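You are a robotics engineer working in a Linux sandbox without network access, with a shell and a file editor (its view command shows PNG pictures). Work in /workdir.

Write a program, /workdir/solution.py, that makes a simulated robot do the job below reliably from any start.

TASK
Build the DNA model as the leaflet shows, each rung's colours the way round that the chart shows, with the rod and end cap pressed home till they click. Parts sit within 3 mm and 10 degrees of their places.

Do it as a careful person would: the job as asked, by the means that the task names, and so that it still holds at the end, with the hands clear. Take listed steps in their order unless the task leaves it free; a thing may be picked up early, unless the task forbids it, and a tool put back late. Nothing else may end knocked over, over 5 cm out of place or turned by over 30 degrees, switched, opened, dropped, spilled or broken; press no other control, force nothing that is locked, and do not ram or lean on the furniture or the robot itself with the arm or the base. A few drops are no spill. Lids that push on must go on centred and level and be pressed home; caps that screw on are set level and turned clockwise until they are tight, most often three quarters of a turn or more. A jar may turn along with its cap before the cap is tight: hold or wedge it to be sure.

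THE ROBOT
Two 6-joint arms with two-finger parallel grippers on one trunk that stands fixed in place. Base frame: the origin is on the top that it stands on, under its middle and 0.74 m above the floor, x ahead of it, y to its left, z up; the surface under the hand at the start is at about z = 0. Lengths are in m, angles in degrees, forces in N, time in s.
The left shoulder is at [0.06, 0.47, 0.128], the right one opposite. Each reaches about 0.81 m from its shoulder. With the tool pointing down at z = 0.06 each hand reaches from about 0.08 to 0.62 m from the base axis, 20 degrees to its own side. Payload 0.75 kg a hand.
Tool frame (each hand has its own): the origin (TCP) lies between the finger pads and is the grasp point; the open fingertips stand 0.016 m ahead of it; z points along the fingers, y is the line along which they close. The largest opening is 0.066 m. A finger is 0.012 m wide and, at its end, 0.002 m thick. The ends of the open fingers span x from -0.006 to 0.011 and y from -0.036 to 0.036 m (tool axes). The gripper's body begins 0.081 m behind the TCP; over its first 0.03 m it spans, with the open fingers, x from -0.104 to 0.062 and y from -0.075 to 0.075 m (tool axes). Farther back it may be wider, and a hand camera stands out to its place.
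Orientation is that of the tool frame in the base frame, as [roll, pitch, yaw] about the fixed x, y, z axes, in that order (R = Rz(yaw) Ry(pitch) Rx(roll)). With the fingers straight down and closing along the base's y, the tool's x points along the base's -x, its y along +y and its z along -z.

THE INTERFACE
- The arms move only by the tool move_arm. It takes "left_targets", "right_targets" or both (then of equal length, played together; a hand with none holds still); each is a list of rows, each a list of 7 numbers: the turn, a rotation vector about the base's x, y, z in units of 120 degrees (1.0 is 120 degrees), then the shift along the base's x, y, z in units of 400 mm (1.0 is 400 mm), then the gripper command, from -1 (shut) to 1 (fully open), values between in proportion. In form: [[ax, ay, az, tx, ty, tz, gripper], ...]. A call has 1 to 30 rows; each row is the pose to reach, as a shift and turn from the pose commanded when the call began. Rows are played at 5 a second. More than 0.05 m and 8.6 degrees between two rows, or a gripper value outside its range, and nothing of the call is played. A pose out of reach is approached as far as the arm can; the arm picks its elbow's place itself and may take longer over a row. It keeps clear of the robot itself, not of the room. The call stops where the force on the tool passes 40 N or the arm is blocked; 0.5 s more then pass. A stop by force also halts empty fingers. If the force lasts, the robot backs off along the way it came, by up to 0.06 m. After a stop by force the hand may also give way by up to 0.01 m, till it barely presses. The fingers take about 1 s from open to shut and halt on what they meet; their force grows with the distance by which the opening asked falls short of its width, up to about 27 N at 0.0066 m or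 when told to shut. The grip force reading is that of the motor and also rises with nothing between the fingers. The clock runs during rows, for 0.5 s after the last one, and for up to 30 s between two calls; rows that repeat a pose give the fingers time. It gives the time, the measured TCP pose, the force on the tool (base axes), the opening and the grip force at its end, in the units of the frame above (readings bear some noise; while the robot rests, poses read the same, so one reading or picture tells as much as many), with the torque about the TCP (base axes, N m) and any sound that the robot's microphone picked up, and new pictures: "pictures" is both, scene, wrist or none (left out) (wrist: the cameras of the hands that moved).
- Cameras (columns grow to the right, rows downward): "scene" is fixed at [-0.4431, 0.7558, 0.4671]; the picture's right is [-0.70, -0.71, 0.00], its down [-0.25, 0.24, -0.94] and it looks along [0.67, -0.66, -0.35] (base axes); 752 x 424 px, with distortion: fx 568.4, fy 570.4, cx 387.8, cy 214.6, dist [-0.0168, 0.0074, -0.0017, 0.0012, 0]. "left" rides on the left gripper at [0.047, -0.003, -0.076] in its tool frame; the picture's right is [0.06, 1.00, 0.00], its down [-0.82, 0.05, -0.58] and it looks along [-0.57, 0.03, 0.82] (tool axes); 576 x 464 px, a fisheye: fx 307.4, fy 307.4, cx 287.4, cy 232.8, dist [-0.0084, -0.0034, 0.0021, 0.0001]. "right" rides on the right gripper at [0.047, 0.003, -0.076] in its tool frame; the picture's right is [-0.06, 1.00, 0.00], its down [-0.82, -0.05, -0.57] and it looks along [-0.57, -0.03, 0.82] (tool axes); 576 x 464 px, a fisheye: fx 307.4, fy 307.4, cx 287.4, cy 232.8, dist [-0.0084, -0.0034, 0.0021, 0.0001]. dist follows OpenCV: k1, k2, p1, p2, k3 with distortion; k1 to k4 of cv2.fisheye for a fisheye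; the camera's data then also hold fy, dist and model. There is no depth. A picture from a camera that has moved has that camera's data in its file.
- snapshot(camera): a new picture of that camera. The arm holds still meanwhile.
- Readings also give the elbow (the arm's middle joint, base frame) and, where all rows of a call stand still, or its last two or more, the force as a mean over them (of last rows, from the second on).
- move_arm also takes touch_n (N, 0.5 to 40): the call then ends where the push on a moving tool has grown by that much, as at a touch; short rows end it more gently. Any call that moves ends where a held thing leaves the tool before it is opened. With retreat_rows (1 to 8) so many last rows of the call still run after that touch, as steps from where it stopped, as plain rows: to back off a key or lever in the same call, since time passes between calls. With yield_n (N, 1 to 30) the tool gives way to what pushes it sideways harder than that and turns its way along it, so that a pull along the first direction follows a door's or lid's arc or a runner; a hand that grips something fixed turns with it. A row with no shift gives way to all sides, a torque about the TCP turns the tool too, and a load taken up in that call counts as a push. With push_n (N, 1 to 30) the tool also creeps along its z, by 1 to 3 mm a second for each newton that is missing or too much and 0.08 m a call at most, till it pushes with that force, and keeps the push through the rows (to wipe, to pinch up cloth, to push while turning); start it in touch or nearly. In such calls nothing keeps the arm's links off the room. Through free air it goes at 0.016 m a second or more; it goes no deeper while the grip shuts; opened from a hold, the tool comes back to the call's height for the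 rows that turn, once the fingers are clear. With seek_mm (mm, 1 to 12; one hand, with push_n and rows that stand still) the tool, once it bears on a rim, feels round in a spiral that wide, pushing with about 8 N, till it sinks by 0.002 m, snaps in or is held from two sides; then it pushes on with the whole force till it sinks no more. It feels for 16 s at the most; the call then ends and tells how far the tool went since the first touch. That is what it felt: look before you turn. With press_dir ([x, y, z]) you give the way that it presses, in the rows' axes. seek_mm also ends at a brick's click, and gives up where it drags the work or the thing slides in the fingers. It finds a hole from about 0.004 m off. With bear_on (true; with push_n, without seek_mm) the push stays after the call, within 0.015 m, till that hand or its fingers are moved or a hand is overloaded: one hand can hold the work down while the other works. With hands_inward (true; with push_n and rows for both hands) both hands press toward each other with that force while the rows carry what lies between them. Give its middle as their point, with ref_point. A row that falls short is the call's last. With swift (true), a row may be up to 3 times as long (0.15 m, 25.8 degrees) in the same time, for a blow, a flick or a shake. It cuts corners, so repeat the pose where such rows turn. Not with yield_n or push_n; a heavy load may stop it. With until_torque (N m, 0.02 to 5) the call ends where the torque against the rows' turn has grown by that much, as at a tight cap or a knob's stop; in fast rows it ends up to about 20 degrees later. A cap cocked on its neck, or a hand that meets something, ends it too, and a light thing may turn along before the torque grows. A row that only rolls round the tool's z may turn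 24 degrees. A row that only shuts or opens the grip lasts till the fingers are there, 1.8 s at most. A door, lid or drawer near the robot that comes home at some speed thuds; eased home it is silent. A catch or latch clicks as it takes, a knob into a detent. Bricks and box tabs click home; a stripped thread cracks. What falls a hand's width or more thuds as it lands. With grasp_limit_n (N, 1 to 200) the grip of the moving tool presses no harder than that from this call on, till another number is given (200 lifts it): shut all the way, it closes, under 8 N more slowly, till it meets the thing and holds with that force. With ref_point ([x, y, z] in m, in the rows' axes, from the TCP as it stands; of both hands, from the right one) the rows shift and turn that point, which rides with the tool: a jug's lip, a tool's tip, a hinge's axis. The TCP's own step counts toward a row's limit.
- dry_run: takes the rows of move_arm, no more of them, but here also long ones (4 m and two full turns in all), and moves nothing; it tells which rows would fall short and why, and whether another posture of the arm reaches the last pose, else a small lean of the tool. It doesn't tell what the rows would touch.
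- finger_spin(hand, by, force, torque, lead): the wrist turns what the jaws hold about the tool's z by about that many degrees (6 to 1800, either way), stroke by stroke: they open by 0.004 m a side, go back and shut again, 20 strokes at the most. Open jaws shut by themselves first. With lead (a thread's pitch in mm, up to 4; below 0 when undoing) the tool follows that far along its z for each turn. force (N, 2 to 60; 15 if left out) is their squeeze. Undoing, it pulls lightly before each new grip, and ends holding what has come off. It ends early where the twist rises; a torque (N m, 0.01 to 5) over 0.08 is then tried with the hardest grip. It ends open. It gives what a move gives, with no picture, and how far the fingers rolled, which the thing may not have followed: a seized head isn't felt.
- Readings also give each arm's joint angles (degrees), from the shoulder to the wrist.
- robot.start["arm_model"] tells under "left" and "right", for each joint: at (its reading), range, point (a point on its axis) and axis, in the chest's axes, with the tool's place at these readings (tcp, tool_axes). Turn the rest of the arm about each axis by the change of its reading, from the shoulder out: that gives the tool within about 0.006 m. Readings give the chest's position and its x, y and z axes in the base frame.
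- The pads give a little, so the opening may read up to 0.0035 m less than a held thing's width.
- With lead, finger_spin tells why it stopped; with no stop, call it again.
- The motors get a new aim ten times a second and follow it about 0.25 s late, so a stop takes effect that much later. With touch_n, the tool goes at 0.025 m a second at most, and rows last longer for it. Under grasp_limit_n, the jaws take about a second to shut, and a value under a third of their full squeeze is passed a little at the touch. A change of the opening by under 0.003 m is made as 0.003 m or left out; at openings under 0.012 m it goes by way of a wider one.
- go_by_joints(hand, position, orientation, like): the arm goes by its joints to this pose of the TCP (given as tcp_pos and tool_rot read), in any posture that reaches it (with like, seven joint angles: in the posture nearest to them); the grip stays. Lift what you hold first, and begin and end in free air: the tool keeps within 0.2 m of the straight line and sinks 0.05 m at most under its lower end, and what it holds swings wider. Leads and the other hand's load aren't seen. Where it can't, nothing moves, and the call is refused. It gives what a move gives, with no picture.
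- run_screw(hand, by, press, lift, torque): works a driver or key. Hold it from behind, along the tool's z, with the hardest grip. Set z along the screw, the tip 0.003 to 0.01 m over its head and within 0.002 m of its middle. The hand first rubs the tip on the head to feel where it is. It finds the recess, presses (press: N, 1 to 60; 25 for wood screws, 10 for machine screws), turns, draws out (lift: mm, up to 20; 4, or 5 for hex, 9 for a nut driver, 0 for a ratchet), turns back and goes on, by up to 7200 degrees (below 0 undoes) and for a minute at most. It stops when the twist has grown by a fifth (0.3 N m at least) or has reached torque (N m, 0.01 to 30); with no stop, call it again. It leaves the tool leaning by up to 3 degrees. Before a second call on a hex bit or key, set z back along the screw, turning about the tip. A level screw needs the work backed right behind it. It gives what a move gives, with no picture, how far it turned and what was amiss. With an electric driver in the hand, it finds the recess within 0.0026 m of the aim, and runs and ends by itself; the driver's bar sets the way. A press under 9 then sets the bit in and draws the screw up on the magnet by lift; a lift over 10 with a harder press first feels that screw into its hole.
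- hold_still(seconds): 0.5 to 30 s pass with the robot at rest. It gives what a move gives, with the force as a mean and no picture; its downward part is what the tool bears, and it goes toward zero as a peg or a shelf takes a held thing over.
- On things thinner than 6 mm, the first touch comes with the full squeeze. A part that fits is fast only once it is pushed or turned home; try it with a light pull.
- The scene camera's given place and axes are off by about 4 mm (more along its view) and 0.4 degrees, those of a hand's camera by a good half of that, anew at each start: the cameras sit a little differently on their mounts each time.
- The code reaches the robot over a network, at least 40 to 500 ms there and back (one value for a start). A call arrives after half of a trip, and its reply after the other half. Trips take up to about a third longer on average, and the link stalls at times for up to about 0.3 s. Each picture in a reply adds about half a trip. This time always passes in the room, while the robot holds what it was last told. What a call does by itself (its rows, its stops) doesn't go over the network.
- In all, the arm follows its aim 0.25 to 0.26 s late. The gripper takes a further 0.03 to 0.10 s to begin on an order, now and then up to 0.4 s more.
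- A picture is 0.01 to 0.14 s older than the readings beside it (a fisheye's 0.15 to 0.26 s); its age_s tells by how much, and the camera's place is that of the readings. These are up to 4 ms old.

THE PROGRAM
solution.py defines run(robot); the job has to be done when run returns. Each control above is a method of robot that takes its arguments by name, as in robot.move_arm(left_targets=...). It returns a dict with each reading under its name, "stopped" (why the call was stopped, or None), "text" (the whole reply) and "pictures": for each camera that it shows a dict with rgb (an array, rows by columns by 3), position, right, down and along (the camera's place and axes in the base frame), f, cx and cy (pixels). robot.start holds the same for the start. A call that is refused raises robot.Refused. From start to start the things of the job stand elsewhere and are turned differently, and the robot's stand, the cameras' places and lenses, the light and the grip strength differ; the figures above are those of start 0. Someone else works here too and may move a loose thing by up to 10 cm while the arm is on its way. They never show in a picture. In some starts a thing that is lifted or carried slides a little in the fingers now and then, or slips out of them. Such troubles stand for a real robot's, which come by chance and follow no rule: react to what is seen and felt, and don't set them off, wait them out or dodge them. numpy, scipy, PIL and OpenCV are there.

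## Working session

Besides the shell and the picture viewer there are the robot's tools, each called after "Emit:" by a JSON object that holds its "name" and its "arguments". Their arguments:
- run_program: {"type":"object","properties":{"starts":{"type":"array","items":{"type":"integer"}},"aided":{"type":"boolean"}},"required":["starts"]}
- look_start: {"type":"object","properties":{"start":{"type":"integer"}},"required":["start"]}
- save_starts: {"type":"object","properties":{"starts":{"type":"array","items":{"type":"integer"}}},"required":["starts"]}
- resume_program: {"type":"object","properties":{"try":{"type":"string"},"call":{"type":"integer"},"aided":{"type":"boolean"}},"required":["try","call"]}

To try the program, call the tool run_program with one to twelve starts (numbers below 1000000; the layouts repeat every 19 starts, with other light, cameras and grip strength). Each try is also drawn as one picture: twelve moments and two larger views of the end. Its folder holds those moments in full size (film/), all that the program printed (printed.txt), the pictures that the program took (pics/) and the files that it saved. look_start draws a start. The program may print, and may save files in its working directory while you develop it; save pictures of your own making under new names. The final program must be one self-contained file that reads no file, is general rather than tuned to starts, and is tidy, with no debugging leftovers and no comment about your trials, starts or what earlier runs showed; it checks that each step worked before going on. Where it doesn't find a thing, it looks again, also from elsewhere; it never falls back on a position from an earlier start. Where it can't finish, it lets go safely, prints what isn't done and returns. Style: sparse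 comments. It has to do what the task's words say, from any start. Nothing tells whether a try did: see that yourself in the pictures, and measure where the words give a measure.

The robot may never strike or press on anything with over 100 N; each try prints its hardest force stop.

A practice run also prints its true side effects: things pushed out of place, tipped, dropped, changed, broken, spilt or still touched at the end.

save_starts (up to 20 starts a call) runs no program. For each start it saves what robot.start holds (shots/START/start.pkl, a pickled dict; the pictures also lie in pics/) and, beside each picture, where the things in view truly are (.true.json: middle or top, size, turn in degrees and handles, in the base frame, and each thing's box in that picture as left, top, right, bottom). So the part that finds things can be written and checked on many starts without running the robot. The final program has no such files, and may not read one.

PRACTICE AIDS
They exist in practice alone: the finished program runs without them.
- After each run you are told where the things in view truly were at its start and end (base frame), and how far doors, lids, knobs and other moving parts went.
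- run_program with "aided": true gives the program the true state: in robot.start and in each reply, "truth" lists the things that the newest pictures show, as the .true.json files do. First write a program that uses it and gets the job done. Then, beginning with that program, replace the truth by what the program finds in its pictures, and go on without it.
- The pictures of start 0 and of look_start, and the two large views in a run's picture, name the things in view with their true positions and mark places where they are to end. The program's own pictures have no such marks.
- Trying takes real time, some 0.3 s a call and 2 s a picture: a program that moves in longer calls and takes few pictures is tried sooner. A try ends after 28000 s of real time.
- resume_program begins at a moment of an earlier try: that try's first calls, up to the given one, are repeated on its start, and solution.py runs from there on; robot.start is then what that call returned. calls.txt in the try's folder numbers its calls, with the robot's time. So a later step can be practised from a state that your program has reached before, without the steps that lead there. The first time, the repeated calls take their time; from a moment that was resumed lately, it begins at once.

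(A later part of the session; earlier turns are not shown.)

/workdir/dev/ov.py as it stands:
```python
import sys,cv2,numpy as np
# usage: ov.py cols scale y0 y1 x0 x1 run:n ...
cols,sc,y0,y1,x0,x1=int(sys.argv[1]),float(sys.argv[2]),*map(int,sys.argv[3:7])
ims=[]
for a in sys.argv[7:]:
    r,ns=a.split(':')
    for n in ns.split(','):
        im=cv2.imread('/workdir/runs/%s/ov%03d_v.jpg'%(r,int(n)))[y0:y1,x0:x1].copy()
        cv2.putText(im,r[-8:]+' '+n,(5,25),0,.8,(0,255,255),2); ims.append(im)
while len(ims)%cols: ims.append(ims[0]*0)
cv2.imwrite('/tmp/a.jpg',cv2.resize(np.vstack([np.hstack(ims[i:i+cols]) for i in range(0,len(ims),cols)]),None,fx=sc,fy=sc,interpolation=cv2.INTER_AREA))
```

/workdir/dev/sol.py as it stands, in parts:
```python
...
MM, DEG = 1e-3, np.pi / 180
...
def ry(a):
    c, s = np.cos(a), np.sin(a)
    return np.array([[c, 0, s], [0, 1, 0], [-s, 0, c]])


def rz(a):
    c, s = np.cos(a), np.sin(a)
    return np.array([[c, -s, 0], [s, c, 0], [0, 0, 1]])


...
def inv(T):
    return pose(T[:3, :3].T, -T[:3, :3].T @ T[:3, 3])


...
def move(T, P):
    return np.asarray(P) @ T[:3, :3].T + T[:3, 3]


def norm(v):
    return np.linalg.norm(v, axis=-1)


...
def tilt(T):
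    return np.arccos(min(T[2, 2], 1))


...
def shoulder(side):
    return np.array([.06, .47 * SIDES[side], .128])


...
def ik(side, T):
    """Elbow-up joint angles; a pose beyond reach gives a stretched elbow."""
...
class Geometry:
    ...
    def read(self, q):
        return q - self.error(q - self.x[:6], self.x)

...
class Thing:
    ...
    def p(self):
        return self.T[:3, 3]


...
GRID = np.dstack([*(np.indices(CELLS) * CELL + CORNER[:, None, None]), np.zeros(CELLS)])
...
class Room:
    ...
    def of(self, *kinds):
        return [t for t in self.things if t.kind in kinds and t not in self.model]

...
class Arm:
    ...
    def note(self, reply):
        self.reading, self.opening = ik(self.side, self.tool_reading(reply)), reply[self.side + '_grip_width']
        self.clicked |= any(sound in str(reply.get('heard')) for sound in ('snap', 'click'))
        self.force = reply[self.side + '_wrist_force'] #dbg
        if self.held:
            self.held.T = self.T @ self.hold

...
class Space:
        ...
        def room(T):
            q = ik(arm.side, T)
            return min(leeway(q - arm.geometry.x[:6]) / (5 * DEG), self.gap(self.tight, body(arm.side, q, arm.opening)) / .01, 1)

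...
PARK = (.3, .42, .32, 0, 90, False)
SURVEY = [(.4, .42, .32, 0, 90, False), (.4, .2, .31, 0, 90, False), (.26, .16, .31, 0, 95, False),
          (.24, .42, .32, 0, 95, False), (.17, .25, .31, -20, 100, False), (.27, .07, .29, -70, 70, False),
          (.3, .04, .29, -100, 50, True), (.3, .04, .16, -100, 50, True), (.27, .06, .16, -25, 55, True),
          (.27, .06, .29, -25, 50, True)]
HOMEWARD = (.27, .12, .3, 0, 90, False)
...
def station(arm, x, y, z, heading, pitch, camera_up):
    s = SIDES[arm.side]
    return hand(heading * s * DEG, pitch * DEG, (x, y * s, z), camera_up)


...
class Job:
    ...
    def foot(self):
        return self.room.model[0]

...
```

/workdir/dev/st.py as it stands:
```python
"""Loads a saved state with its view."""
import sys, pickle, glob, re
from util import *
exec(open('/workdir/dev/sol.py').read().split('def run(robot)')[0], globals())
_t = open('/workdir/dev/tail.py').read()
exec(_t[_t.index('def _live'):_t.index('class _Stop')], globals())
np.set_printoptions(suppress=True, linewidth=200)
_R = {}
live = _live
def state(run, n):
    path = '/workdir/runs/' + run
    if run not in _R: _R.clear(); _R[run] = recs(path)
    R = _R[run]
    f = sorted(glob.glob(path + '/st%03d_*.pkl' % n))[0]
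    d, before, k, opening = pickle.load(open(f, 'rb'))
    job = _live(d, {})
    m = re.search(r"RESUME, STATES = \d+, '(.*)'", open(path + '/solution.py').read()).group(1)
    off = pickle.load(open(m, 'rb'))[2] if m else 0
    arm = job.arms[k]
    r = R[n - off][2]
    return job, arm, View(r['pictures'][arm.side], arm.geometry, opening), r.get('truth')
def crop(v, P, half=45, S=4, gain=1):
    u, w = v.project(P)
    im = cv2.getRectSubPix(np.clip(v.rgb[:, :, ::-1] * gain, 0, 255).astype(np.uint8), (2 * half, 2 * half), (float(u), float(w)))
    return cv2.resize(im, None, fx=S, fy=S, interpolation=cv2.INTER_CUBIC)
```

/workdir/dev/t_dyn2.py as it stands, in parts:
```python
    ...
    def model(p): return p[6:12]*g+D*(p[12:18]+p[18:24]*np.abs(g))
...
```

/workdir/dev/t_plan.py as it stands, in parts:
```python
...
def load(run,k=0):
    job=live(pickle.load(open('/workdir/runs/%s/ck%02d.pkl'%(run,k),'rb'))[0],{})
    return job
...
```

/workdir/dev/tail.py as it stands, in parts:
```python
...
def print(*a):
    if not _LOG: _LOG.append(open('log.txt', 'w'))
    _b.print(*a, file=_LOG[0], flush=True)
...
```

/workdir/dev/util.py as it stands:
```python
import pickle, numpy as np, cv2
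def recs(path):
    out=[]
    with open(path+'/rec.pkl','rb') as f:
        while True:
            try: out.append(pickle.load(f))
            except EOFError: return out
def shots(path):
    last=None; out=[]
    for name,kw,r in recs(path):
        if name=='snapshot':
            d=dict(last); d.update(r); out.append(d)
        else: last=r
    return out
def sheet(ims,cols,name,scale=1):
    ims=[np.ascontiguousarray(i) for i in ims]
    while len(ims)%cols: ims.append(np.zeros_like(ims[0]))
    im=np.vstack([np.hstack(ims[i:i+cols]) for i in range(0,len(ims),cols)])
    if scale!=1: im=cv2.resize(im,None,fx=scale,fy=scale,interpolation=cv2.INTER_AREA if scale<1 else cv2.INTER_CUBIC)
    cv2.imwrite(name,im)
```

```bash
cd /workdir; cut -c1-170 runs/022_start4/log.txt | awk '/STEP 1 /,/STEP 3 /' | head -150 | sed 's/\] \[[-0-9. ]*\]$/]/'
```

```text
STEP 1 rod after call 73 t 155
  plan rod ends 15 merit 20
  move rod right (0, 44, (0, 0, 42)) [ 0.447 -0.303  0.008] [0.423 0.037 0.011] True
   75 fit holder share 0.68 78 [ 1.7  0.4 -0.1 -0.   0.  -0.4]
   glide right 43 [ 0.5 -0.   1. ] 0.59 [0.1 0.4 1.9]
   glide right 7 [0.2 0.3 1. ] 0.21 [-0.6  1.1  1.5]
   glide right 4 [-0.5  0.7 -0.2] 0.34 [1.4 0.4 2.3]
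   glide right 4 [-0.1 -0.1  0.7] 0.45 [0.3 0.6 1.7]
   opening 0.0087 [-2.6  1.   2.5  0.   0.1 -0.1]
   glide right 45 [0.9 2.5 0.7] 0.31 [-1.4 -1.  -3.6]
   83 fit foot share 0.99 69 [ 2.5 -0.2 -0.2 -0.   0.   0.2]
   83 fit rod share 0.73 35 [-0.3 -0.6  0.   0.1  0.3  0. ]
   HOLD rod True [-2.5 -0.7  2.6 -0.1  0.4 -0.1]
   glide right 47 [-0.3 -0.9 -0.6] 0.27 [-2.9 -8.1 -1.7]
   glide right 12 [-0.5 -1.9 -2.9] 0.68 [0.3 0.7 0.7]
   glide right 12 [-0.7  0.3  1.7] 0.34 [-1.7 -2.8 -0.2]
   glide right 7 [-0.6 -0.5 -0.7] 0.35 [0.4 1.2 1.3]
   glide right 6 [-0.5  0.9  1.7] 0.4 [0.2 1.7 1.6]
   glide right 2 [-0.4  0.4  1.8] 0.08 [-0.2 -3.5  0.2]
   glide right 11 [-0.1 -0.8 -9. ] 0.62 [-3.3 -2.3  8.8]
   SINK rod [0.1 0.8 9. ]
   glide right 49 [-0.2  1.2  0.6] 0.34 [ 0.2 -0.7 -3.5]
   93 fit foot share 0.96 71 [-0.2  0.2 -0.3 -0.   0.  -0. ]
   93 fit rod share 0.80 37 [-1.1 -0.3  0.  -0.4  1.2  0. ]
   HOLD rod True [-2.4 -0.7  2.7  0.2  1.7  0.2]
   glide right 49 [-0.1  1.6  2.2] 0.67 [-3.9 -7.9 -1.7]
   glide right 9 [-0.3  0.  -1.1] 0.48 [0.6 1.2 1.9]
   glide right 10 [ 0.1 -0.6 -1. ] 0.45 [0.8 1.  1.9]
   glide right 10 [ 0.6 -1.5  0.4] 0.4 [0.4 1.7 0.6]
   glide right 5 [0.2 0.1 1.3] 0.16 [0.3 2.2 1.2]
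   glide right 2 [0.4 0.4 2. ] 0.51 [-1.5 -2.3 -0.1]
   glide right 11 [-2.2 -0.1 -7.3] 0.54 [-1.4 -1.3  7.6]
   SINK rod [2.2 0.1 7.3]
   glide right 49 [-0.  -0.1 -0. ] 0.49 [ 0.6 -1.2 -3.2]
   103 fit foot share 0.97 72 [-0.  -0.1 -0.6 -0.   0.  -0. ]
   103 fit rod share 0.83 40 [-4.   0.2  0.2  0.1  6.2 -0. ]
   HOLD rod True [-2.4 -0.6  2.6  0.1  7.9  0.1]
   glide right 46 [0.9 3.  3.9] 0.56 [-2.7 -5.9  1. ]
   glide right 8 [-1.  -1.7 -0.3] 0.2 [-2.5 -7.1 -0.3]
   glide right 10 [-2.  -1.5 -3.4] 1.0 [0.1 1.3 1.2]
   glide right 13 [-0.1  0.3 -0.3] 0.1 [ 0.  -0.2  1.3]
   glide right 5 [0.7 0.5 1.3] 0.4 [-0.5 -1.6  0.2]
   glide right 2 [ 0.5 -0.7  0.5] 0.13 [-0.1 -0.4  1.4]
   glide right 12 [-0.7 -2.3 -9.3] 1.24 [-1.1 -1.1  6.9]
   SINK rod [0.7 2.3 9.3]
   glide right 49 [-0.3  2.   0.2] 0.45 [ 0.9 -1.5 -3.4]
   113 fit foot share 0.97 61 [-0.2  0.1 -0.7 -0.   0.   0.1]
   113 fit rod share 0.77 37 [-0.4  0.  -0.1  0.1  0.3  0. ]
   HOLD rod True [-2.2 -0.7  2.7  0.1  8.1  0. ]
   glide right 48 [ 0.  -0.7  2.6] 0.52 [-2.2 -7.1 -0.4]
   glide right 8 [ 0.3 -1.5  0.6] 0.34 [-0.6 -1.6  0.4]
   glide right 9 [ 0.1 -1.1 -0.1] 0.26 [0.6 1.4 2.2]
   glide right 9 [-0.4  0.3  1.2] 0.15 [-0.1  0.9  1.4]
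   glide right 4 [-0.7  1.3 -0.7] 0.47 [-0.1  0.8  1.5]
   glide right 4 [-0.3  1.5  2.4] 0.56 [-3.3 -7.  -0.7]
   glide right 10 [-1.6 -0.1 -9. ] 0.93 [-2.7 -2.6  7. ]
   SINK rod [1.6 0.1 9. ]
   glide right 49 [-0.5  3.4 -0. ] 0.54 [-0.4 -1.6 -4. ]
   123 fit foot share 0.97 63 [-0.1  0.3 -0.6 -0.   0.   0. ]
   123 fit rod share 0.72 36 [-2.  -0.3  0.  -0.4  2.7  0. ]
   HOLD rod True [-2.1 -0.8  2.8  0.3 10.9  0.3]
   glide right 46 [1.  1.1 1.9] 0.46 [-2.  -5.7  0.3]
   glide right 9 [-1.4 -1.3 -1.3] 0.21 [-1.3  1.8  0.9]
   glide right 11 [-0.7  0.2  0.8] 0.27 [-0.3  2.1  1.1]
   glide right 8 [-0.7  0.4  0.1] 0.24 [1.5 0.8 1.7]
   glide right 5 [-0.   1.   1.3] 0.51 [-0.7 -1.3  0.8]
   glide right 2 [-0.1 -1.1  0.4] 0.5 [ 0.2 -0.1  0.5]
   glide right 12 [-0.6 -1.6 -9. ] 0.84 [-2.8 -2.9  7.7]
   SINK rod [0.6 1.6 9. ]
   glide right 49 [ 0.2  2.2 -0.6] 0.61 [-0.7 -0.5 -3.3]
   133 fit foot share 0.96 45 [-0.2  0.1 -0.6 -0.  -0.   0. ]
   133 fit rod share 0.69 33 [-1.2  0.  -0.  -0.   1.6  0. ]
   HOLD rod True [-1.9 -0.8  2.8  0.3 12.4  0.3]
   glide right 49 [-0.7  1.9  2.4] 0.61 [-3.1 -7.4 -1.1]
   glide right 9 [-0.6  0.4 -1.8] 0.1 [0.8 0.6 1.2]
   glide right 11 [ 0.5 -0.8  0. ] 0.08 [1.3 1.3 0.7]
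   glide right 9 [ 0.9 -0.9 -0.7] 0.22 [0.9 1.1 1.3]
   glide right 6 [ 1.1 -1.4  1. ] 0.24 [1.  0.3 1.6]
   glide right 3 [-0.5  0.2  2.4] 0.18 [0.8 2.2 1.4]
   glide right 10 [-1.8 -0.8 -9.2] 1.03 [-1.4  0.   6.8]
   SINK rod [1.8 0.8 9.2]
   glide right 49 [-0.1  2.2  1.4] 0.3 [-0.3 -0.9 -4.1]
   143 fit foot share 0.92 44 [-0.   0.  -0.6 -0.  -0.   0.1]
   143 fit rod share 0.70 35 [ 0.1  0.2 -0.1  0.3 -0.1 -0. ]
   HOLD rod True [-1.9 -0.8  2.8  0.1 12.3  0.1]
   glide right 45 [-0.8  1.5  1.3] 0.5 [-2.8 -7.9 -1.2]
   glide right 10 [-1.1 -0.4 -1.3] 0.12 [-0.4  0.7  1.3]
   glide right 10 [-0.4  0.5 -0.3] 0.19 [0.4 1.4 1.3]
   glide right 9 [-0.6  0.1  2. ] 0.1 [0.6 0.9 1. ]
   glide right 3 [ 0.1  0.5 -0.3] 0.1 [1.5 0.9 2. ]
   glide right 4 [ 0.5  0.1 -0.1] 0.33 [-2.4 -5.3  0.8]
   glide right 13 [ 0.3 -2.2 -9.2] 1.08 [-2.3 -4.3  8. ]
   SINK rod [-0.3  2.2  9.2]
   glide right 49 [-0.4  0.6  1.8] 0.24 [ 0.7 -1.  -4.1]
   153 fit foot share 0.86 49 [-0.1 -0.1 -0.7 -0.  -0.  -0.1]
   153 fit rod share 0.70 33 [-0.3 -0.1 -0.1 -0.1  0.4  0. ]
   HOLD rod True [-1.8 -0.8  2.8  0.2 12.7  0.2]
   glide right 49 [0.5 1.3 2.5] 0.47 [-3.2 -6.7 -0.8]
   glide right 9 [-0.2  0.8 -0.9] 0.34 [-0.6 -0.5  1.2]
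   glide right 10 [-1.4 -0.9 -1.4] 0.36 [1.1 2.1 1.7]
   glide right 11 [-0.1 -0.7  1. ] 0.38 [-0.1  0.5  0.7]
   glide right 4 [-0.3  0.9  3.4] 0.34 [-1.1 -2.1  1.1]
   glide right 1 [-0.1  0.5  1.1] 0.18 [-1.2 -1.5  1. ]
   glide right 11 [-1.2 -1.5 -9.2] 1.01 [-1.3  0.5  6.1]
   SINK rod [1.2 1.5 9.2]
   glide right 49 [-0.3  0.8 -2.1] 0.58 [ 1.2  2.  -2.3]
   163 fit foot share 0.81 47 [-0.1  0.4 -0.9 -0.  -0.   0. ]
   163 fit rod share 0.70 33 [-0.1  0.2 -0.   0.2  0.1  0. ]
   HOLD rod True [-1.7 -0.8  2.8  0.1 12.8  0.1]
   glide right 49 [0.2 2.8 3.1] 0.7 [-2.6 -7.5 -1.2]
   glide right 8 [-0.3 -0.1  0.3] 0.38 [-2.5 -6.5  0.8]
   glide right 9 [-1.4 -1.8 -2.3] 0.8 [0.3 2.1 2. ]
   glide right 12 [-0.2 -0.2 -0.9] 0.11 [0.6 0.9 2. ]
   glide right 6 [0.2 0.6 0.2] 0.16 [0.6 1.2 1.6]
   glide right 3 [-0.1  0.1  2.2] 0.48 [-1.7 -3.9  1.3]
   glide right 10 [-1.5 -1.1 -9.4] 0.99 [-3.7 -5.2  7.6]
   SINK rod [1.5 1.1 9.4]
   glide right 49 [-1.5  1.   1.5] 0.53 [ 0.   0.1 -3.4]
   173 fit foot share 0.95 42 [ 0.1 -0.4 -0.8 -0.  -0.   0. ]
   173 fit rod share 0.69 34 [-0.3 -0.1 -0.1 -0.   0.2  0. ]
   HOLD rod True [-1.5 -0.8  2.9  0.1 13.   0.1]
   glide right 44 [1.1 0.6 3.8] 0.4 [-2.9 -6.5  0. ]
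   glide right 7 [ 0.2 -0.3 -1.9] 0.26 [-1.7 -4.8  0.7]
   glide right 11 [ 0.  -1.4 -1.6] 0.08 [0.4 1.2 1.4]
   glide right 11 [0.1 0.3 1.5] 0.13 [-0.6  1.3  1.5]
   glide right 4 [-1.1  0.4 -0.4] 0.45 [0.6 2.  1. ]
   glide right 4 [-0.5  1.1 -0.2] 0.17 [0.8 1.9 0.9]
   glide right 13 [ 0.8 -0.3  0.4] 0.5 [0.5 1.4 2. ]
   SINK rod [-0.8  0.3 -0.4]
   glide right 11 [ 1.7  0.5 -4.3] 0.48 [-6.  -9.3  7.3]
   SINK rod [-1.7 -0.5  4.3]
   press 3 [ 0.1  0.  -0.1] [-0.2 -0.1  0.2] [0.1 0.4 6.8] lead [-0.    1.31  0.53  0.76 -0.16  0.13] tq [-0.   1.8  1.   0.4 -0.1 -0. ] False
   press 6 [-0.  -0.1 -0.2] [-0.2 -0.1  0.2] [-1.7 -2.9 10.8] lead [-0.01  1.75  0.69  1.4  -0.32  0.19] tq [-0.   3.6  2.1  0.9 -0.3 -0. ] False
   press 9 [ 0.1 -0.1 -0.3] [ 0.1  0.  -0. ] [ 1.1  2.1 13. ] lead [ 0.01  2.2   0.93  1.86 -0.47  0.09] tq [-0.   5.4  3.1  1.3 -0.4 -0. ] False
   REPLY 185 {'heard': 'snap'}
   press 12 [-0.3 -0.3 -1.2] [ 0.2  0.1 -0.1] [-0.4  1.5 16.7] lead [ 0.01  2.67  0.98  2.36 -0.5  -0.23] tq [-0.   7.2  4.1  1.7 -0.5 -0. ] True
   glide right 60 [-0.6 -0.8 -0.2] 0.17 [ 2.3  6.4 -1.5]
   189 fit foot share 0.85 179 [ 0.1  0.6 -0.7 -0.1 -0.  -0.4]
   189 fit rod share 0.66 54 [-0.1 -0.2 -0.5  0.2 -0.4 -0. ]
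   CHECK rod [-0.1 -0.2 -0.5  0.2 -0.5  0.6] True
TRUE foot [0.421, 0.037] -100 | nam:z11,a180,t0,d46 cen:z12,a117,t0,d0
STEP 2 spacer after call 189 t 326
  plan spacer ends 15 merit 16
  move spacer left (120, 48, (0, 0, 12.5)) [0.204 0.391 0.   ] [0.424 0.035 0.029] True
   glide right 20 [1.1 1.4 1.1] 0.31 [-1.  -0.4 -3.2]
   193 fit spacer share 0.91 70 [-0.1  1.5 -0.1 -0.  -0.  -0. ]
   teeth -20 0.79 0.03
  plan spacer ends 15 merit 14
  move spacer left (132, 48, (0, 0, 12.5)) [ 0.204  0.393 -0.   ] [0.424 0.035 0.029] True
   195 fit spacer share 0.92 71 [ 0.2 -0.1 -0.  -0.  -0.  -0. ]
```

```bash
cd /workdir/dev; cat > q.py <<'E'
from st import *
for run,ns in (('022_start4',(83,93,103,113,123,133,143,153,163,173)),('022_start9',None)):
    if ns is None:
        ns=[int(l.split()[0]) for l in open('/workdir/runs/%s/log.txt'%run) if 'fit rod' in l][:4]
    for n in ns:
        job,arm,v,tr=state(run,n)
        rod=job.room.of('rod')[0]; foot=job.room.model[0]
        T={t['name']:t for t in tr}
        c=move(rod.T,(0,0,.122))
        R=recs('/workdir/runs/'+run) if n==ns[0] else R
        t2={t['name']:t for t in R[n+7][2]['truth']}
        print(n,'est',((c-foot.p)/MM).round(1),'tilt',round(tilt(rod.T)/DEG,1),'true',(np.array(T['centre rod']['centre'])-T['model foot']['centre']+(0,0,.017))/MM,T['centre rod']['tilt'],T['centre rod']['yaw'], 'footz',round(foot.p[2]/MM,1), 'heading', round(np.arctan2(*arm.T[1::-1,2])/DEG), '| at touch',(np.array(t2['centre rod']['centre'])-t2['model foot']['centre']+(0,0,.017))/MM,t2['centre rod']['tilt'],t2['centre rod']['yaw'])
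E
python q.py; cd /workdir/runs; python ../dev/ov.py 2 0.8 0 700 200 1000 022_start4:83,113
```

```text
83 est [-33.9 -30.7 193. ] tilt 0.7 true [-34. -30. 191.] 1 6.0 footz -0.2 heading 5 | at touch [  1.   3. 151.] 1 6.0
93 est [-37.  -28.3 200.9] tilt 1.3 true [-37. -27. 199.] 1 6.0 footz -0.3 heading 5 | at touch [ 12.   2. 149.] 6 11.0
103 est [-26.8 -27.  198.5] tilt 6.3 true [-27. -26. 197.] 6 12.0 footz -0.6 heading 5 | at touch [  1.   3. 152.] 1 12.0
113 est [-36.7 -30.6 200.3] tilt 0.3 true [-37. -29. 198.] 0 12.0 footz -0.7 heading 5 | at touch [  4.   3. 151.] 2 14.0
123 est [-32.7 -29.3 199.4] tilt 2.6 true [-33. -28. 197.] 2 15.0 footz -0.6 heading 6 | at touch [  4.   1. 151.] 1 15.0
133 est [-35.5 -28.2 199.1] tilt 1.6 true [-35. -27. 197.] 1 16.0 footz -0.6 heading 6 | at touch [  4.   3. 152.] 1 15.0
143 est [-37.3 -28.9 198.8] tilt 0.6 true [-37. -28. 197.] 1 15.0 footz -0.6 heading 6 | at touch [ -1.   3. 152.] 1 16.0
153 est [-37.9 -28.7 199.1] tilt 0.3 true [-38. -28. 197.] 0 16.0 footz -0.7 heading 6 | at touch [  3.   1. 152.] 1 16.0
163 est [-38.2 -28.3 197.9] tilt 0.1 true [-38. -27. 196.] 0 16.0 footz -0.9 heading 5 | at touch [  2.   4. 152.] 1 16.0
173 est [-35.2 -29.5 200.1] tilt 0.2 true [-35. -28. 197.] 0 16.0 footz -0.8 heading 6 | at touch [ -1.   0. 141.] 1 16.0
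82 est [-28.8 -38.6 195.1] tilt 0.3 true [-28. -37. 179.] 1 -30.0 footz 0.3 heading 17 | at touch [  4.   2. 135.] 2 -30.0
92 est [-25.8 -38.8 196.5] tilt 2.6 true [-26. -38. 180.] 1 -30.0 footz 0.3 heading 17 | at touch [-24. -35. 196.] 3 -30.0
100 est [-24.7 -36.2 197.3] tilt 2.7 true [-24. -35. 196.] 3 -30.0 footz 0.1 heading 17 | at touch [  5.   2. 152.] 1 -30.0
110 est [-27.2 -36.  196.6] tilt 1.9 true [-26. -35. 196.] 2 -30.0 footz 0.3 heading 18 | at touch [  4.   2. 143.] 2 -29.0
```

View /tmp/a.jpg

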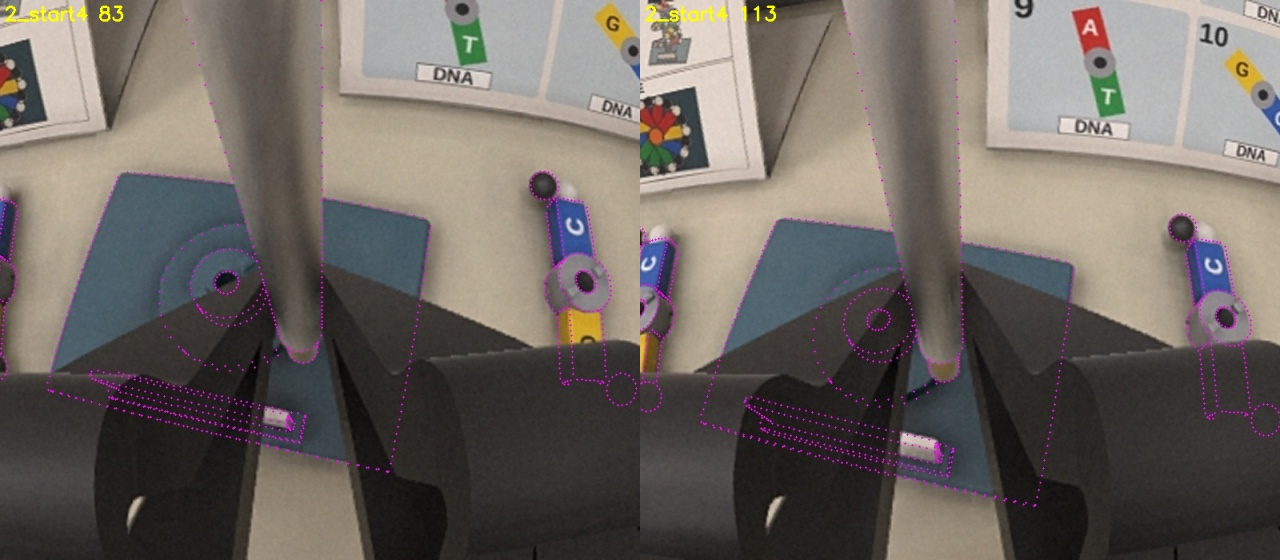

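```bash
cd /workdir/dev; cat > t_aim.py <<'E'
from st import *
import sys
for run in sys.argv[1:]:
    L=open('/workdir/runs/%s/log.txt'%run).read().split('\n')
    R=recs('/workdir/runs/'+run)
    print(run)
    for i,l in enumerate(L):
        if 'HOLD' in l and 'True' in l:
            k=i-1
            while ' fit ' not in L[k]: k-=1
            n=int(L[k].split()[0]); kind=l.split()[1]
            if kind=='plate': continue
            g=[]
            for m in L[i+1:]:
                if 'glide' in m: g.append(m)
                elif 'REPLY' not in m: break
            if 'SINK' not in m: continue
            ok=float(re.findall(r'-?[\d.]+',m)[-1])<4.5
            d,before,a,op=pickle.load(open('/workdir/runs/%s/st%03d_v.pkl'%(run,n),'rb'))
            job=live(d,{}); arm=job.arms[a]; part=arm.held; hold=inv(arm.T)@part.T; foot=job.room.model[0]
            out=[]
            for c in (n,n+len(g)-1):
                r=R[c][2]
                if c>n: arm.note(r)
                T=arm.T@hold
                mid=move(T,(0,0,dict(rod=.122,cap=.011,spacer=.01).get(kind,.0115)))
                tr=r['truth']; f=[t for t in tr if 'foot' in t['name']]
                t=min(tr,key=lambda t:norm(np.array(t['centre'])-mid))
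                if not f or norm(np.array(t['centre'])-mid)>.02: out=None;break
                true=(np.array(t['centre'])-f[0]['centre'])[:2]/MM
                est=(mid-foot.p-job.lean)[:2]/MM
                H=rz(np.arctan2(*arm.T[1::-1,2]))[:2,:2]
                out+=[(est@H).round(1),((true-est)@H).round(1)]
            if out: print(' ',n,kind,arm.side,'OK ' if ok else 'NO ','err at look',out[1],'est before touch',out[2],'err',out[3],'lean',(job.lean[:2]/MM@H).round(1))
E
python t_aim.py 022_start4 022_start3 022_start0 022_start9
```

```text
022_start4
  83 rod right NO  err at look [-0.   0.7] est before touch [ 0.3 -0.4] err [0.7 1.4] lean [0. 0.]
  93 rod right NO  err at look [0.2 1.3] est before touch [-0.3  0.3] err [1.3 0.6] lean [0. 0.]
  103 rod right NO  err at look [-0.1  1.1] est before touch [0.9 0.4] err [1.2 0.4] lean [0. 0.]
  113 rod right NO  err at look [-0.1  1.6] est before touch [-0.4 -0.1] err [0.5 1.1] lean [0. 0.]
  123 rod right NO  err at look [-0.2  1.3] est before touch [ 0.1 -0.3] err [2. 1.] lean [0. 0.]
  133 rod right NO  err at look [0.6 1.1] est before touch [1.5 0.9] err [1.7 0.8] lean [0. 0.]
  143 rod right NO  err at look [0.4 0.9] est before touch [-2.1  0.5] err [2.3 1.5] lean [0. 0.]
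  153 rod right NO  err at look [-0.   0.7] est before touch [ 1.6 -1.9] err [1.4 1.7] lean [0. 0.]
  163 rod right NO  err at look [0.3 1.3] est before touch [0.6 2.5] err [1.8 1.3] lean [0. 0.]
  173 rod right OK  err at look [0.4 1.4] est before touch [-1.3 -2.5] err [1.3 1.6] lean [0. 0.]
  203 spacer left OK  err at look [0.8 0.5] est before touch [-0.1  1.1] err [1. 0.] lean [-1.9 -1.1]
  253 red right OK  err at look [-0.4  0.2] est before touch [0.4 1.2] err [-0.4 -1.2] lean [-2.4 -0.9]
  279 red left OK  err at look [0.3 1.1] est before touch [ 0.5 -0.4] err [1.7 0.6] lean [ 0.2 -1.4]
  306 yellow left OK  err at look [0.7 0.5] est before touch [-0.1 -0.1] err [ 0.5 -0.8] lean [-2.2 -1.8]
  331 yellow left OK  err at look [1.1 0.6] est before touch [-1.5 -0.3] err [ 1.5 -0.7] lean [-2.3  0.1]
  356 yellow right OK  err at look [0.4 0.1] est before touch [-1.1  0.9] err [ 0.3 -0.3] lean [-0.9 -1.8]
  380 red right OK  err at look [-0.1 -0.1] est before touch [-1.5  0.6] err [ 1.5 -0.6] lean [-0.5 -1.2]
  420 yellow left NO  err at look [1.  1.6] est before touch [-0.7  2.2] err [1.8 0.6] lean [ 0.4 -1. ]
  429 yellow left NO  err at look [0.3 0.5] est before touch [0.6 0.2] err [1.7 0. ] lean [ 0.  -1.3]
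  438 yellow left NO  err at look [0.2 0.9] est before touch [1.1 1.6] err [1.9 0.5] lean [ 0.2 -0.9]
  447 yellow left OK  err at look [1.2 1.2] est before touch [-1.5 -0.1] err [1.5 0.1] lean [ 0.1 -1.1]
  472 red left OK  err at look [0.1 0.7] est before touch [-0.8 -0.8] err [ 1.2 -0.1] lean [-1.8 -0.8]
  497 red left OK  err at look [1.4 0. ] est before touch [-0.8 -0.2] err [ 1.7 -0.8] lean [-1.7  0.3]
  538 yellow right OK  err at look [-0.1  0.4] est before touch [-0.   1.8] err [0.2 0.4] lean [-0.2 -1.3]
  561 yellow right OK  err at look [0.1 0.2] est before touch [-0.3  0.5] err [0.1 0.5] lean [-0.1 -0.8]
  598 red left NO  err at look [-0.8  0.6] est before touch [0.2 0.2] err [-0.   0.8] lean [0. 0.]
  607 red left NO  err at look [-0.2 -0.6] est before touch [-1.2 -0. ] err [ 1. -1.] lean [ 0.3 -0.8]
  616 red left NO  err at look [-0.5  1.8] est before touch [1.1 0.4] err [0.  0.4] lean [0. 0.]
  625 red left OK  err at look [-0.3  0.5] est before touch [-1.4 -0.7] err [ 0.3 -0.1] lean [0. 0.]
022_start3
  81 rod right OK  err at look [ 1.  -0.1] est before touch [ 0.1 -0.6] err [0.5 1.3] lean [0. 0.]
  112 spacer left OK  err at look [-0.1 -0.3] est before touch [-0.3 -0.9] err [-0.2 -0.5] lean [-0.4 -2.1]
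  137 red right OK  err at look [ 0.6 -0.3] est before touch [-0.3  0.1] err [ 0.3 -0.1] lean [ 0.8 -1.3]
  161 red right OK  err at look [-0.2 -0.6] est before touch [ 1.1 -0.5] err [-1.1  0.5] lean [-3.5 -0.1]
  187 yellow right OK  err at look [-0.1  0.5] est before touch [ 0.7 -0.2] err [-0.2  2.4] lean [-1.6  2.4]
  228 yellow left NO  err at look [-0.  -0.1] est before touch [-1.3  1.9] err [1.1 0.1] lean [-0.3 -1.5]
  237 yellow left OK  err at look [-0.5 -0.3] est before touch [-1.5  0. ] err [ 0.5 -0.1] lean [-0.6 -1.6]
  276 yellow right OK  err at look [1.2 0.5] est before touch [-0.1 -0.5] err [1.5 0.7] lean [1.1 0.1]
  300 red left OK  err at look [-0.9  0.6] est before touch [-0.2 -0.1] err [0.2 0.1] lean [-0.2 -0.9]
  325 yellow left OK  err at look [-0.4  0.3] est before touch [-1.2  0.6] err [0.3 0.5] lean [ 0.7 -0.1]
  350 red left OK  err at look [-0.2  0.4] est before touch [-0.9  0.2] err [ 0.9 -0.2] lean [-0.2 -1.6]
  389 red left OK  err at look [-0.  -0.1] est before touch [-0.4  0.3] err [0.3 0.7] lean [-1.2 -0.4]
  412 yellow right OK  err at look [0.3 0.7] est before touch [1.  0.9] err [1.2 1.1] lean [0.9 0.1]
  435 yellow right NO  err at look [-0.7  0.4] est before touch [-0.6  0.1] err [-1.6  1.6] lean [-2.5 -0. ]
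  444 yellow right OK  err at look [-0.5 -0.1] est before touch [-0.9  0.2] err [-1.2  0.6] lean [-2.3 -0. ]
  467 red left OK  err at look [ 0.4 -0.6] est before touch [-0.7 -0.9] err [ 1.6 -0.2] lean [ 1.5 -2.4]
022_start0
  112 rod right OK  err at look [0.3 0.4] est before touch [0.1 0.7] err [0.5 0.6] lean [0. 0.]
  140 spacer right OK  err at look [-0.4 -0.9] est before touch [0.4 0.3] err [0.1 0.5] lean [-0.5  1.5]
  185 red right OK  err at look [ 0.1 -0.4] est before touch [-1.1  0.2] err [0.2 0.2] lean [-0.   1.9]
  213 red right OK  err at look [-0.9 -0.4] est before touch [-0.4 -0.3] err [0.4 0.3] lean [1.3 0.6]
  239 yellow right OK  err at look [-0.9  0. ] est before touch [-0.8 -1. ] err [-0.8 -0.6] lean [ 1.  -1.3]
  263 yellow left OK  err at look [ 0.6 -0.7] est before touch [ 0.7 -0.6] err [ 0.  -0.1] lean [ 1.8 -0. ]
  339 yellow left OK  err at look [-0.7 -0.9] est before touch [-0.7 -0.4] err [-0.2  0.1] lean [-1.1 -0.6]
  365 red left OK  err at look [ 0.6 -0.4] est before touch [-0.1  0.2] err [ 0.1 -0.2] lean [0.3 0.1]
  390 yellow right OK  err at look [-0.1 -0.1] est before touch [-0.3 -0.8] err [0.3 0.8] lean [ 0.8 -0.6]
  429 red right OK  err at look [-0.4 -0.5] est before touch [ 0.5 -0.5] err [0.4 0.7] lean [ 1.  -0.8]
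  503 red right OK  err at look [-0.7 -0.5] est before touch [ 0.3 -0.3] err [-1.7  0.2] lean [-1.6 -0.4]
  527 yellow right OK  err at look [ 0.8 -0.4] est before touch [-0.1  1.1] err [-0.1  1.2] lean [-1.   0.3]
  566 yellow right NO  err at look [ 0.  -0.5] est before touch [0.5 1.4] err [0.3 0.5] lean [1.  1.2]
  575 yellow right OK  err at look [-0.1 -0.1] est before touch [1.  0.5] err [0.6 1. ] lean [1.2 1.7]
022_start9
  82 rod right NO  err at look [1.2 1.3] est before touch [-0.3 -0.1] err [ 1.3 -0.2] lean [0. 0.]
  100 rod right NO  err at look [1.  0.9] est before touch [ 1.8 -0.7] err [ 1.1 -0.2] lean [0. 0.]
  110 rod right OK  err at look [1.4 0.6] est before touch [-0.7  1.7] err [ 1.  -0.7] lean [0. 0.]
  141 spacer left OK  err at look [-1.   1.4] est before touch [-0.6  0.6] err [-1.9  0.8] lean [-2.  -2.3]
  167 red right OK  err at look [-0.3  0.2] est before touch [ 0.1 -0.1] err [-0.4 -1.9] lean [-2.5 -1.3]
  192 red right OK  err at look [-0.6 -0.3] est before touch [-0.2 -0.4] err [-0.2 -1.8] lean [-1.5  0.4]
  219 yellow left OK  err at look [0.4 1.3] est before touch [-0.  0.] err [-0.2  0.9] lean [-1.2 -1.8]
  257 yellow right OK  err at look [0.9 1.1] est before touch [0.7 0.9] err [ 0.6 -0.4] lean [-0.2  0.7]
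  283 yellow right OK  err at look [-1.4  0.2] est before touch [-1. -0.] err [ 0.5 -1.3] lean [-1.8 -1.5]
  307 red left OK  err at look [0.2 0.3] est before touch [-0.6 -0.9] err [-0.1 -0.3] lean [-1.3  0.9]
  333 yellow right OK  err at look [-0.3  1.1] est before touch [-0.2  1.3] err [ 0.7 -0.5] lean [-1.  -0.2]
  360 red left OK  err at look [0.6 0.6] est before touch [-0.2  0.1] err [1.1 0.1] lean [-0.5 -1.4]
  385 red left OK  err at look [ 0.5 -0. ] est before touch [0.1 1.1] err [-0.1 -0.1] lean [-0.6 -1. ]
  451 red right OK  err at look [-0.4  0.9] est before touch [0.9 1.2] err [-0.9 -0.2] lean [-0.5  0.3]
```

```bash
cd /workdir/dev; cat > q.py <<'E'
from st import *
for f in sorted(glob.glob('/workdir/runs/0[12]*/ck00.pkl'))[-12:]:
    d=pickle.load(open(f,'rb'))[0]
    room=d['room']; fx=room['fixed']
    ys=GRID[0,:,1]
    print(f[14:-9], 'wall',ys[fx[0]>=1].max().round(3) if (fx[0]>=1).any() else None, 'table y', GRID[room['table']][:,1].min().round(3), GRID[room['table']][:,1].max().round(3),'x',GRID[room['table']][:,0].min().round(3),GRID[room['table']][:,0].max().round(3))
E
python q.py; cd ..; python -c "
import cv2,numpy as np
ims=[cv2.imread('runs/022_start%d/film.png'%k)[0:190,0:640] for k in (3,4,9,0)]
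cv2.imwrite('/tmp/a.jpg',np.vstack([np.hstack(ims[:2]),np.hstack(ims[2:])]))"; ls runs/022_start9/film runs/022_start9/pics | head -30
```

```text
015_start7 wall 0.02 table y -0.8 0.552 x -0.048 0.896
015_start8 wall 0.02 table y -0.708 0.544 x -0.06 0.896
016_start10 wall 0.02 table y -0.8 0.548 x -0.056 0.896
016_start11 wall 0.02 table y -0.712 0.544 x -0.048 0.896
016_start12 wall 0.02 table y -0.772 0.548 x -0.056 0.896
016_start6 wall 0.02 table y -0.8 0.552 x -0.048 0.896
016_start7 wall 0.02 table y -0.756 0.552 x -0.048 0.896
016_start8 wall 0.02 table y -0.756 0.544 x -0.06 0.896
022_start0 wall 0.02 table y -0.8 0.544 x -0.156 0.784
022_start3 wall 0.02 table y -0.712 0.548 x -0.052 0.896
022_start4 wall 0.02 table y -0.6 0.596 x -0.048 0.896
022_start9 wall 0.02 table y -0.8 0.552 x -0.052 0.896
runs/022_start9/film:
00_0s.png
01_43s.png
02_83s.png
03_161s.png
04_226s.png
05_317s.png
06_446s.png
07_617s.png
08_806s.png
09_992s.png
10_1162s.png
11_1321s.png

runs/022_start9/pics:
000_left.json
000_left.png
000_right.json
000_right.png
000_scene.json
000_scene.png
007_left.json
007_left.png
010_left.json
010_left.png
012_left.json
012_left.png
015_left.json
015_left.png
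017_left.json
```

View /tmp/a.jpg

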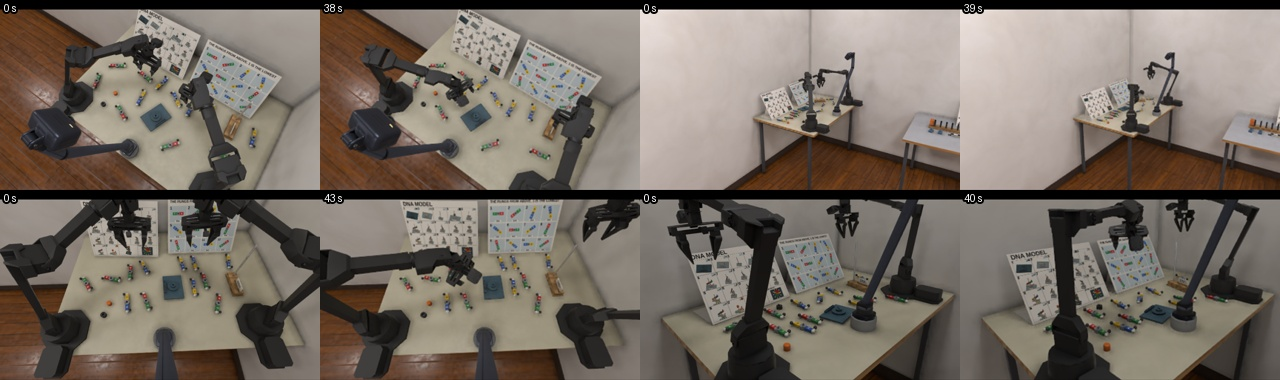

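```bash
cd /workdir/dev; cat > q.py <<'E'
from st import *
ims=[]
for f in sorted(glob.glob('/workdir/runs/0[12]*/ck00.pkl'))[-12:]:
    d=pickle.load(open(f,'rb'))[0]
    room=d['room']; fx=room['fixed']
    ys=GRID[0,:,1]
    print(f[14:-9], 'wall',ys[fx[150]>=1].max().round(3) if (fx[150]>=1).any() else None)
    im=np.dstack([room['table']*255,np.clip(fx*900,0,255),(fx>=1)*255]).astype(np.uint8)[::-1,::-1].copy()
    cv2.putText(im,f[18:-9],(5,290),0,.6,(255,255,255),1)
    ims.append(im)
cv2.imwrite('/tmp/a.jpg',np.vstack([np.hstack(ims[i:i+3]) for i in range(0,12,3)]))
E
python q.py
```

```text
015_start7 wall -0.652
015_start8 wall -0.66
016_start10 wall -0.68
016_start11 wall -0.66
016_start12 wall -0.66
016_start6 wall -0.652
016_start7 wall -0.656
016_start8 wall -0.66
022_start0 wall -0.728
022_start3 wall -0.66
022_start4 wall -0.604
022_start9 wall -0.656
```

View /tmp/a.jpg

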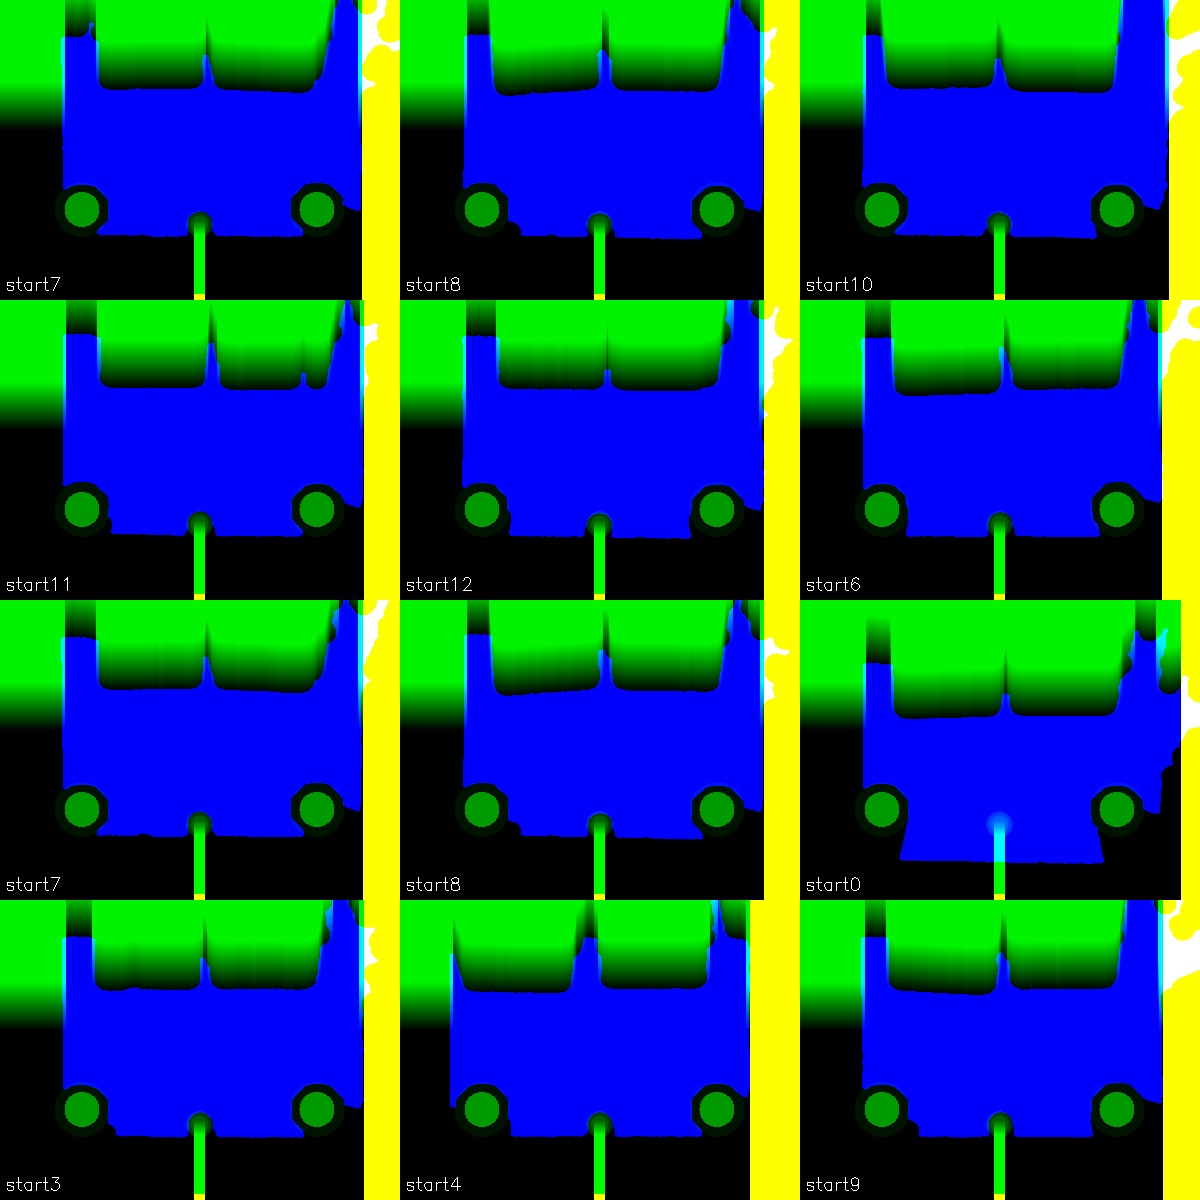

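```bash
cd /workdir/dev; cat > q.py <<'E'
from st import *
def corner(q): return shoulder('right')+.3*(rz(q[0])@ry(q[1]))[:,2]
class A: side='right'
for p in SURVEY+[HOMEWARD,PARK]:
    q=ik('right',station(A,*p)); print(p,(q/DEG).round(),corner(q).round(3))
for run in ('022_start4','022_start0','022_start3','016_start10','016_start8'):
    R=recs('/workdir/runs/'+run)
    ys=[(corner(np.array(r[2]['right_joint angles'])*DEG)[1].round(3).item(),n) for n,r in enumerate(R) if 'right_joint angles' in r[2]]
    print(run,sorted(ys)[:8],[(n,k) for n,r in enumerate(R) for k in r[2] if 'leant' in k])
E
python q.py; grep -l leant ../runs/*/*.txt
```

```text
(0.4, 0.42, 0.32, 0, 90, False) [  8.  -0.  73.  -0. 108.   8.] [ 0.058 -0.47   0.428]
(0.4, 0.2, 0.31, 0, 90, False) [ 38.  20.  46.  -0. 114.  38.] [ 0.141 -0.406  0.41 ]
(0.26, 0.16, 0.31, 0, 95, False) [ 55.   6.  66.   4. 110.  56.] [ 0.079 -0.443  0.426]
(0.24, 0.42, 0.32, 0, 95, False) [ 14. -27.  98.   1. 113.  15.] [-0.07  -0.503  0.396]
(0.17, 0.25, 0.31, -20, 100, False) [ 58. -15.  91.   7. 112.  40.] [ 0.02  -0.535  0.418]
(0.27, 0.07, 0.29, -70, 70, False) [61.  6. 73.  3. 81. -9.] [ 0.075 -0.443  0.426]
(0.3, 0.04, 0.29, -100, 50, True) [ 49.   8.  77.  32.  70. 125.] [ 0.088 -0.437  0.425]
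(0.3, 0.04, 0.16, -100, 50, True) [ 49.  11.  98.  40.  51. 109.] [ 0.099 -0.425  0.422]
(0.27, 0.06, 0.16, -25, 55, True) [  74.    6.  102.  -33.   52. -115.] [ 0.069 -0.438  0.426]
(0.27, 0.06, 0.29, -25, 50, True) [  75.    2.   85.  -32.   68. -124.] [ 0.062 -0.461  0.428]
(0.27, 0.12, 0.3, 0, 90, False) [ 59.  12.  60.  -0. 108.  59.] [ 0.093 -0.415  0.421]
(0.3, 0.42, 0.32, 0, 90, False) [ 12. -19.  92.  -0. 107.  12.] [-0.036 -0.49   0.412]
022_start4 [(-0.533, 36), (-0.502, 34), (-0.496, 59), (-0.495, 378), (-0.493, 51), (-0.492, 3), (-0.491, 2), (-0.49, 4)] []
022_start0 [(-0.619, 51), (-0.619, 52), (-0.619, 53), (-0.589, 209), (-0.567, 80), (-0.556, 81), (-0.555, 88), (-0.554, 167)] [(51, 'the right upper arm leant on something, up to 41 N'), (53, 'the right upper arm leant on something, up to 14 N'), (54, 'the right upper arm leant on something, up to 20 N')]
022_start3 [(-0.537, 36), (-0.509, 186), (-0.504, 34), (-0.499, 2), (-0.499, 3), (-0.498, 425), (-0.496, 99), (-0.493, 51)] []
016_start10 [(-0.598, 210), (-0.596, 202), (-0.582, 224), (-0.569, 96), (-0.555, 340), (-0.554, 205), (-0.554, 208), (-0.554, 209)] []
016_start8 [(-0.562, 443), (-0.559, 442), (-0.546, 454), (-0.546, 456), (-0.539, 247), (-0.538, 246), (-0.536, 36), (-0.527, 300)] []
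../runs/022_start0/log.txt
```

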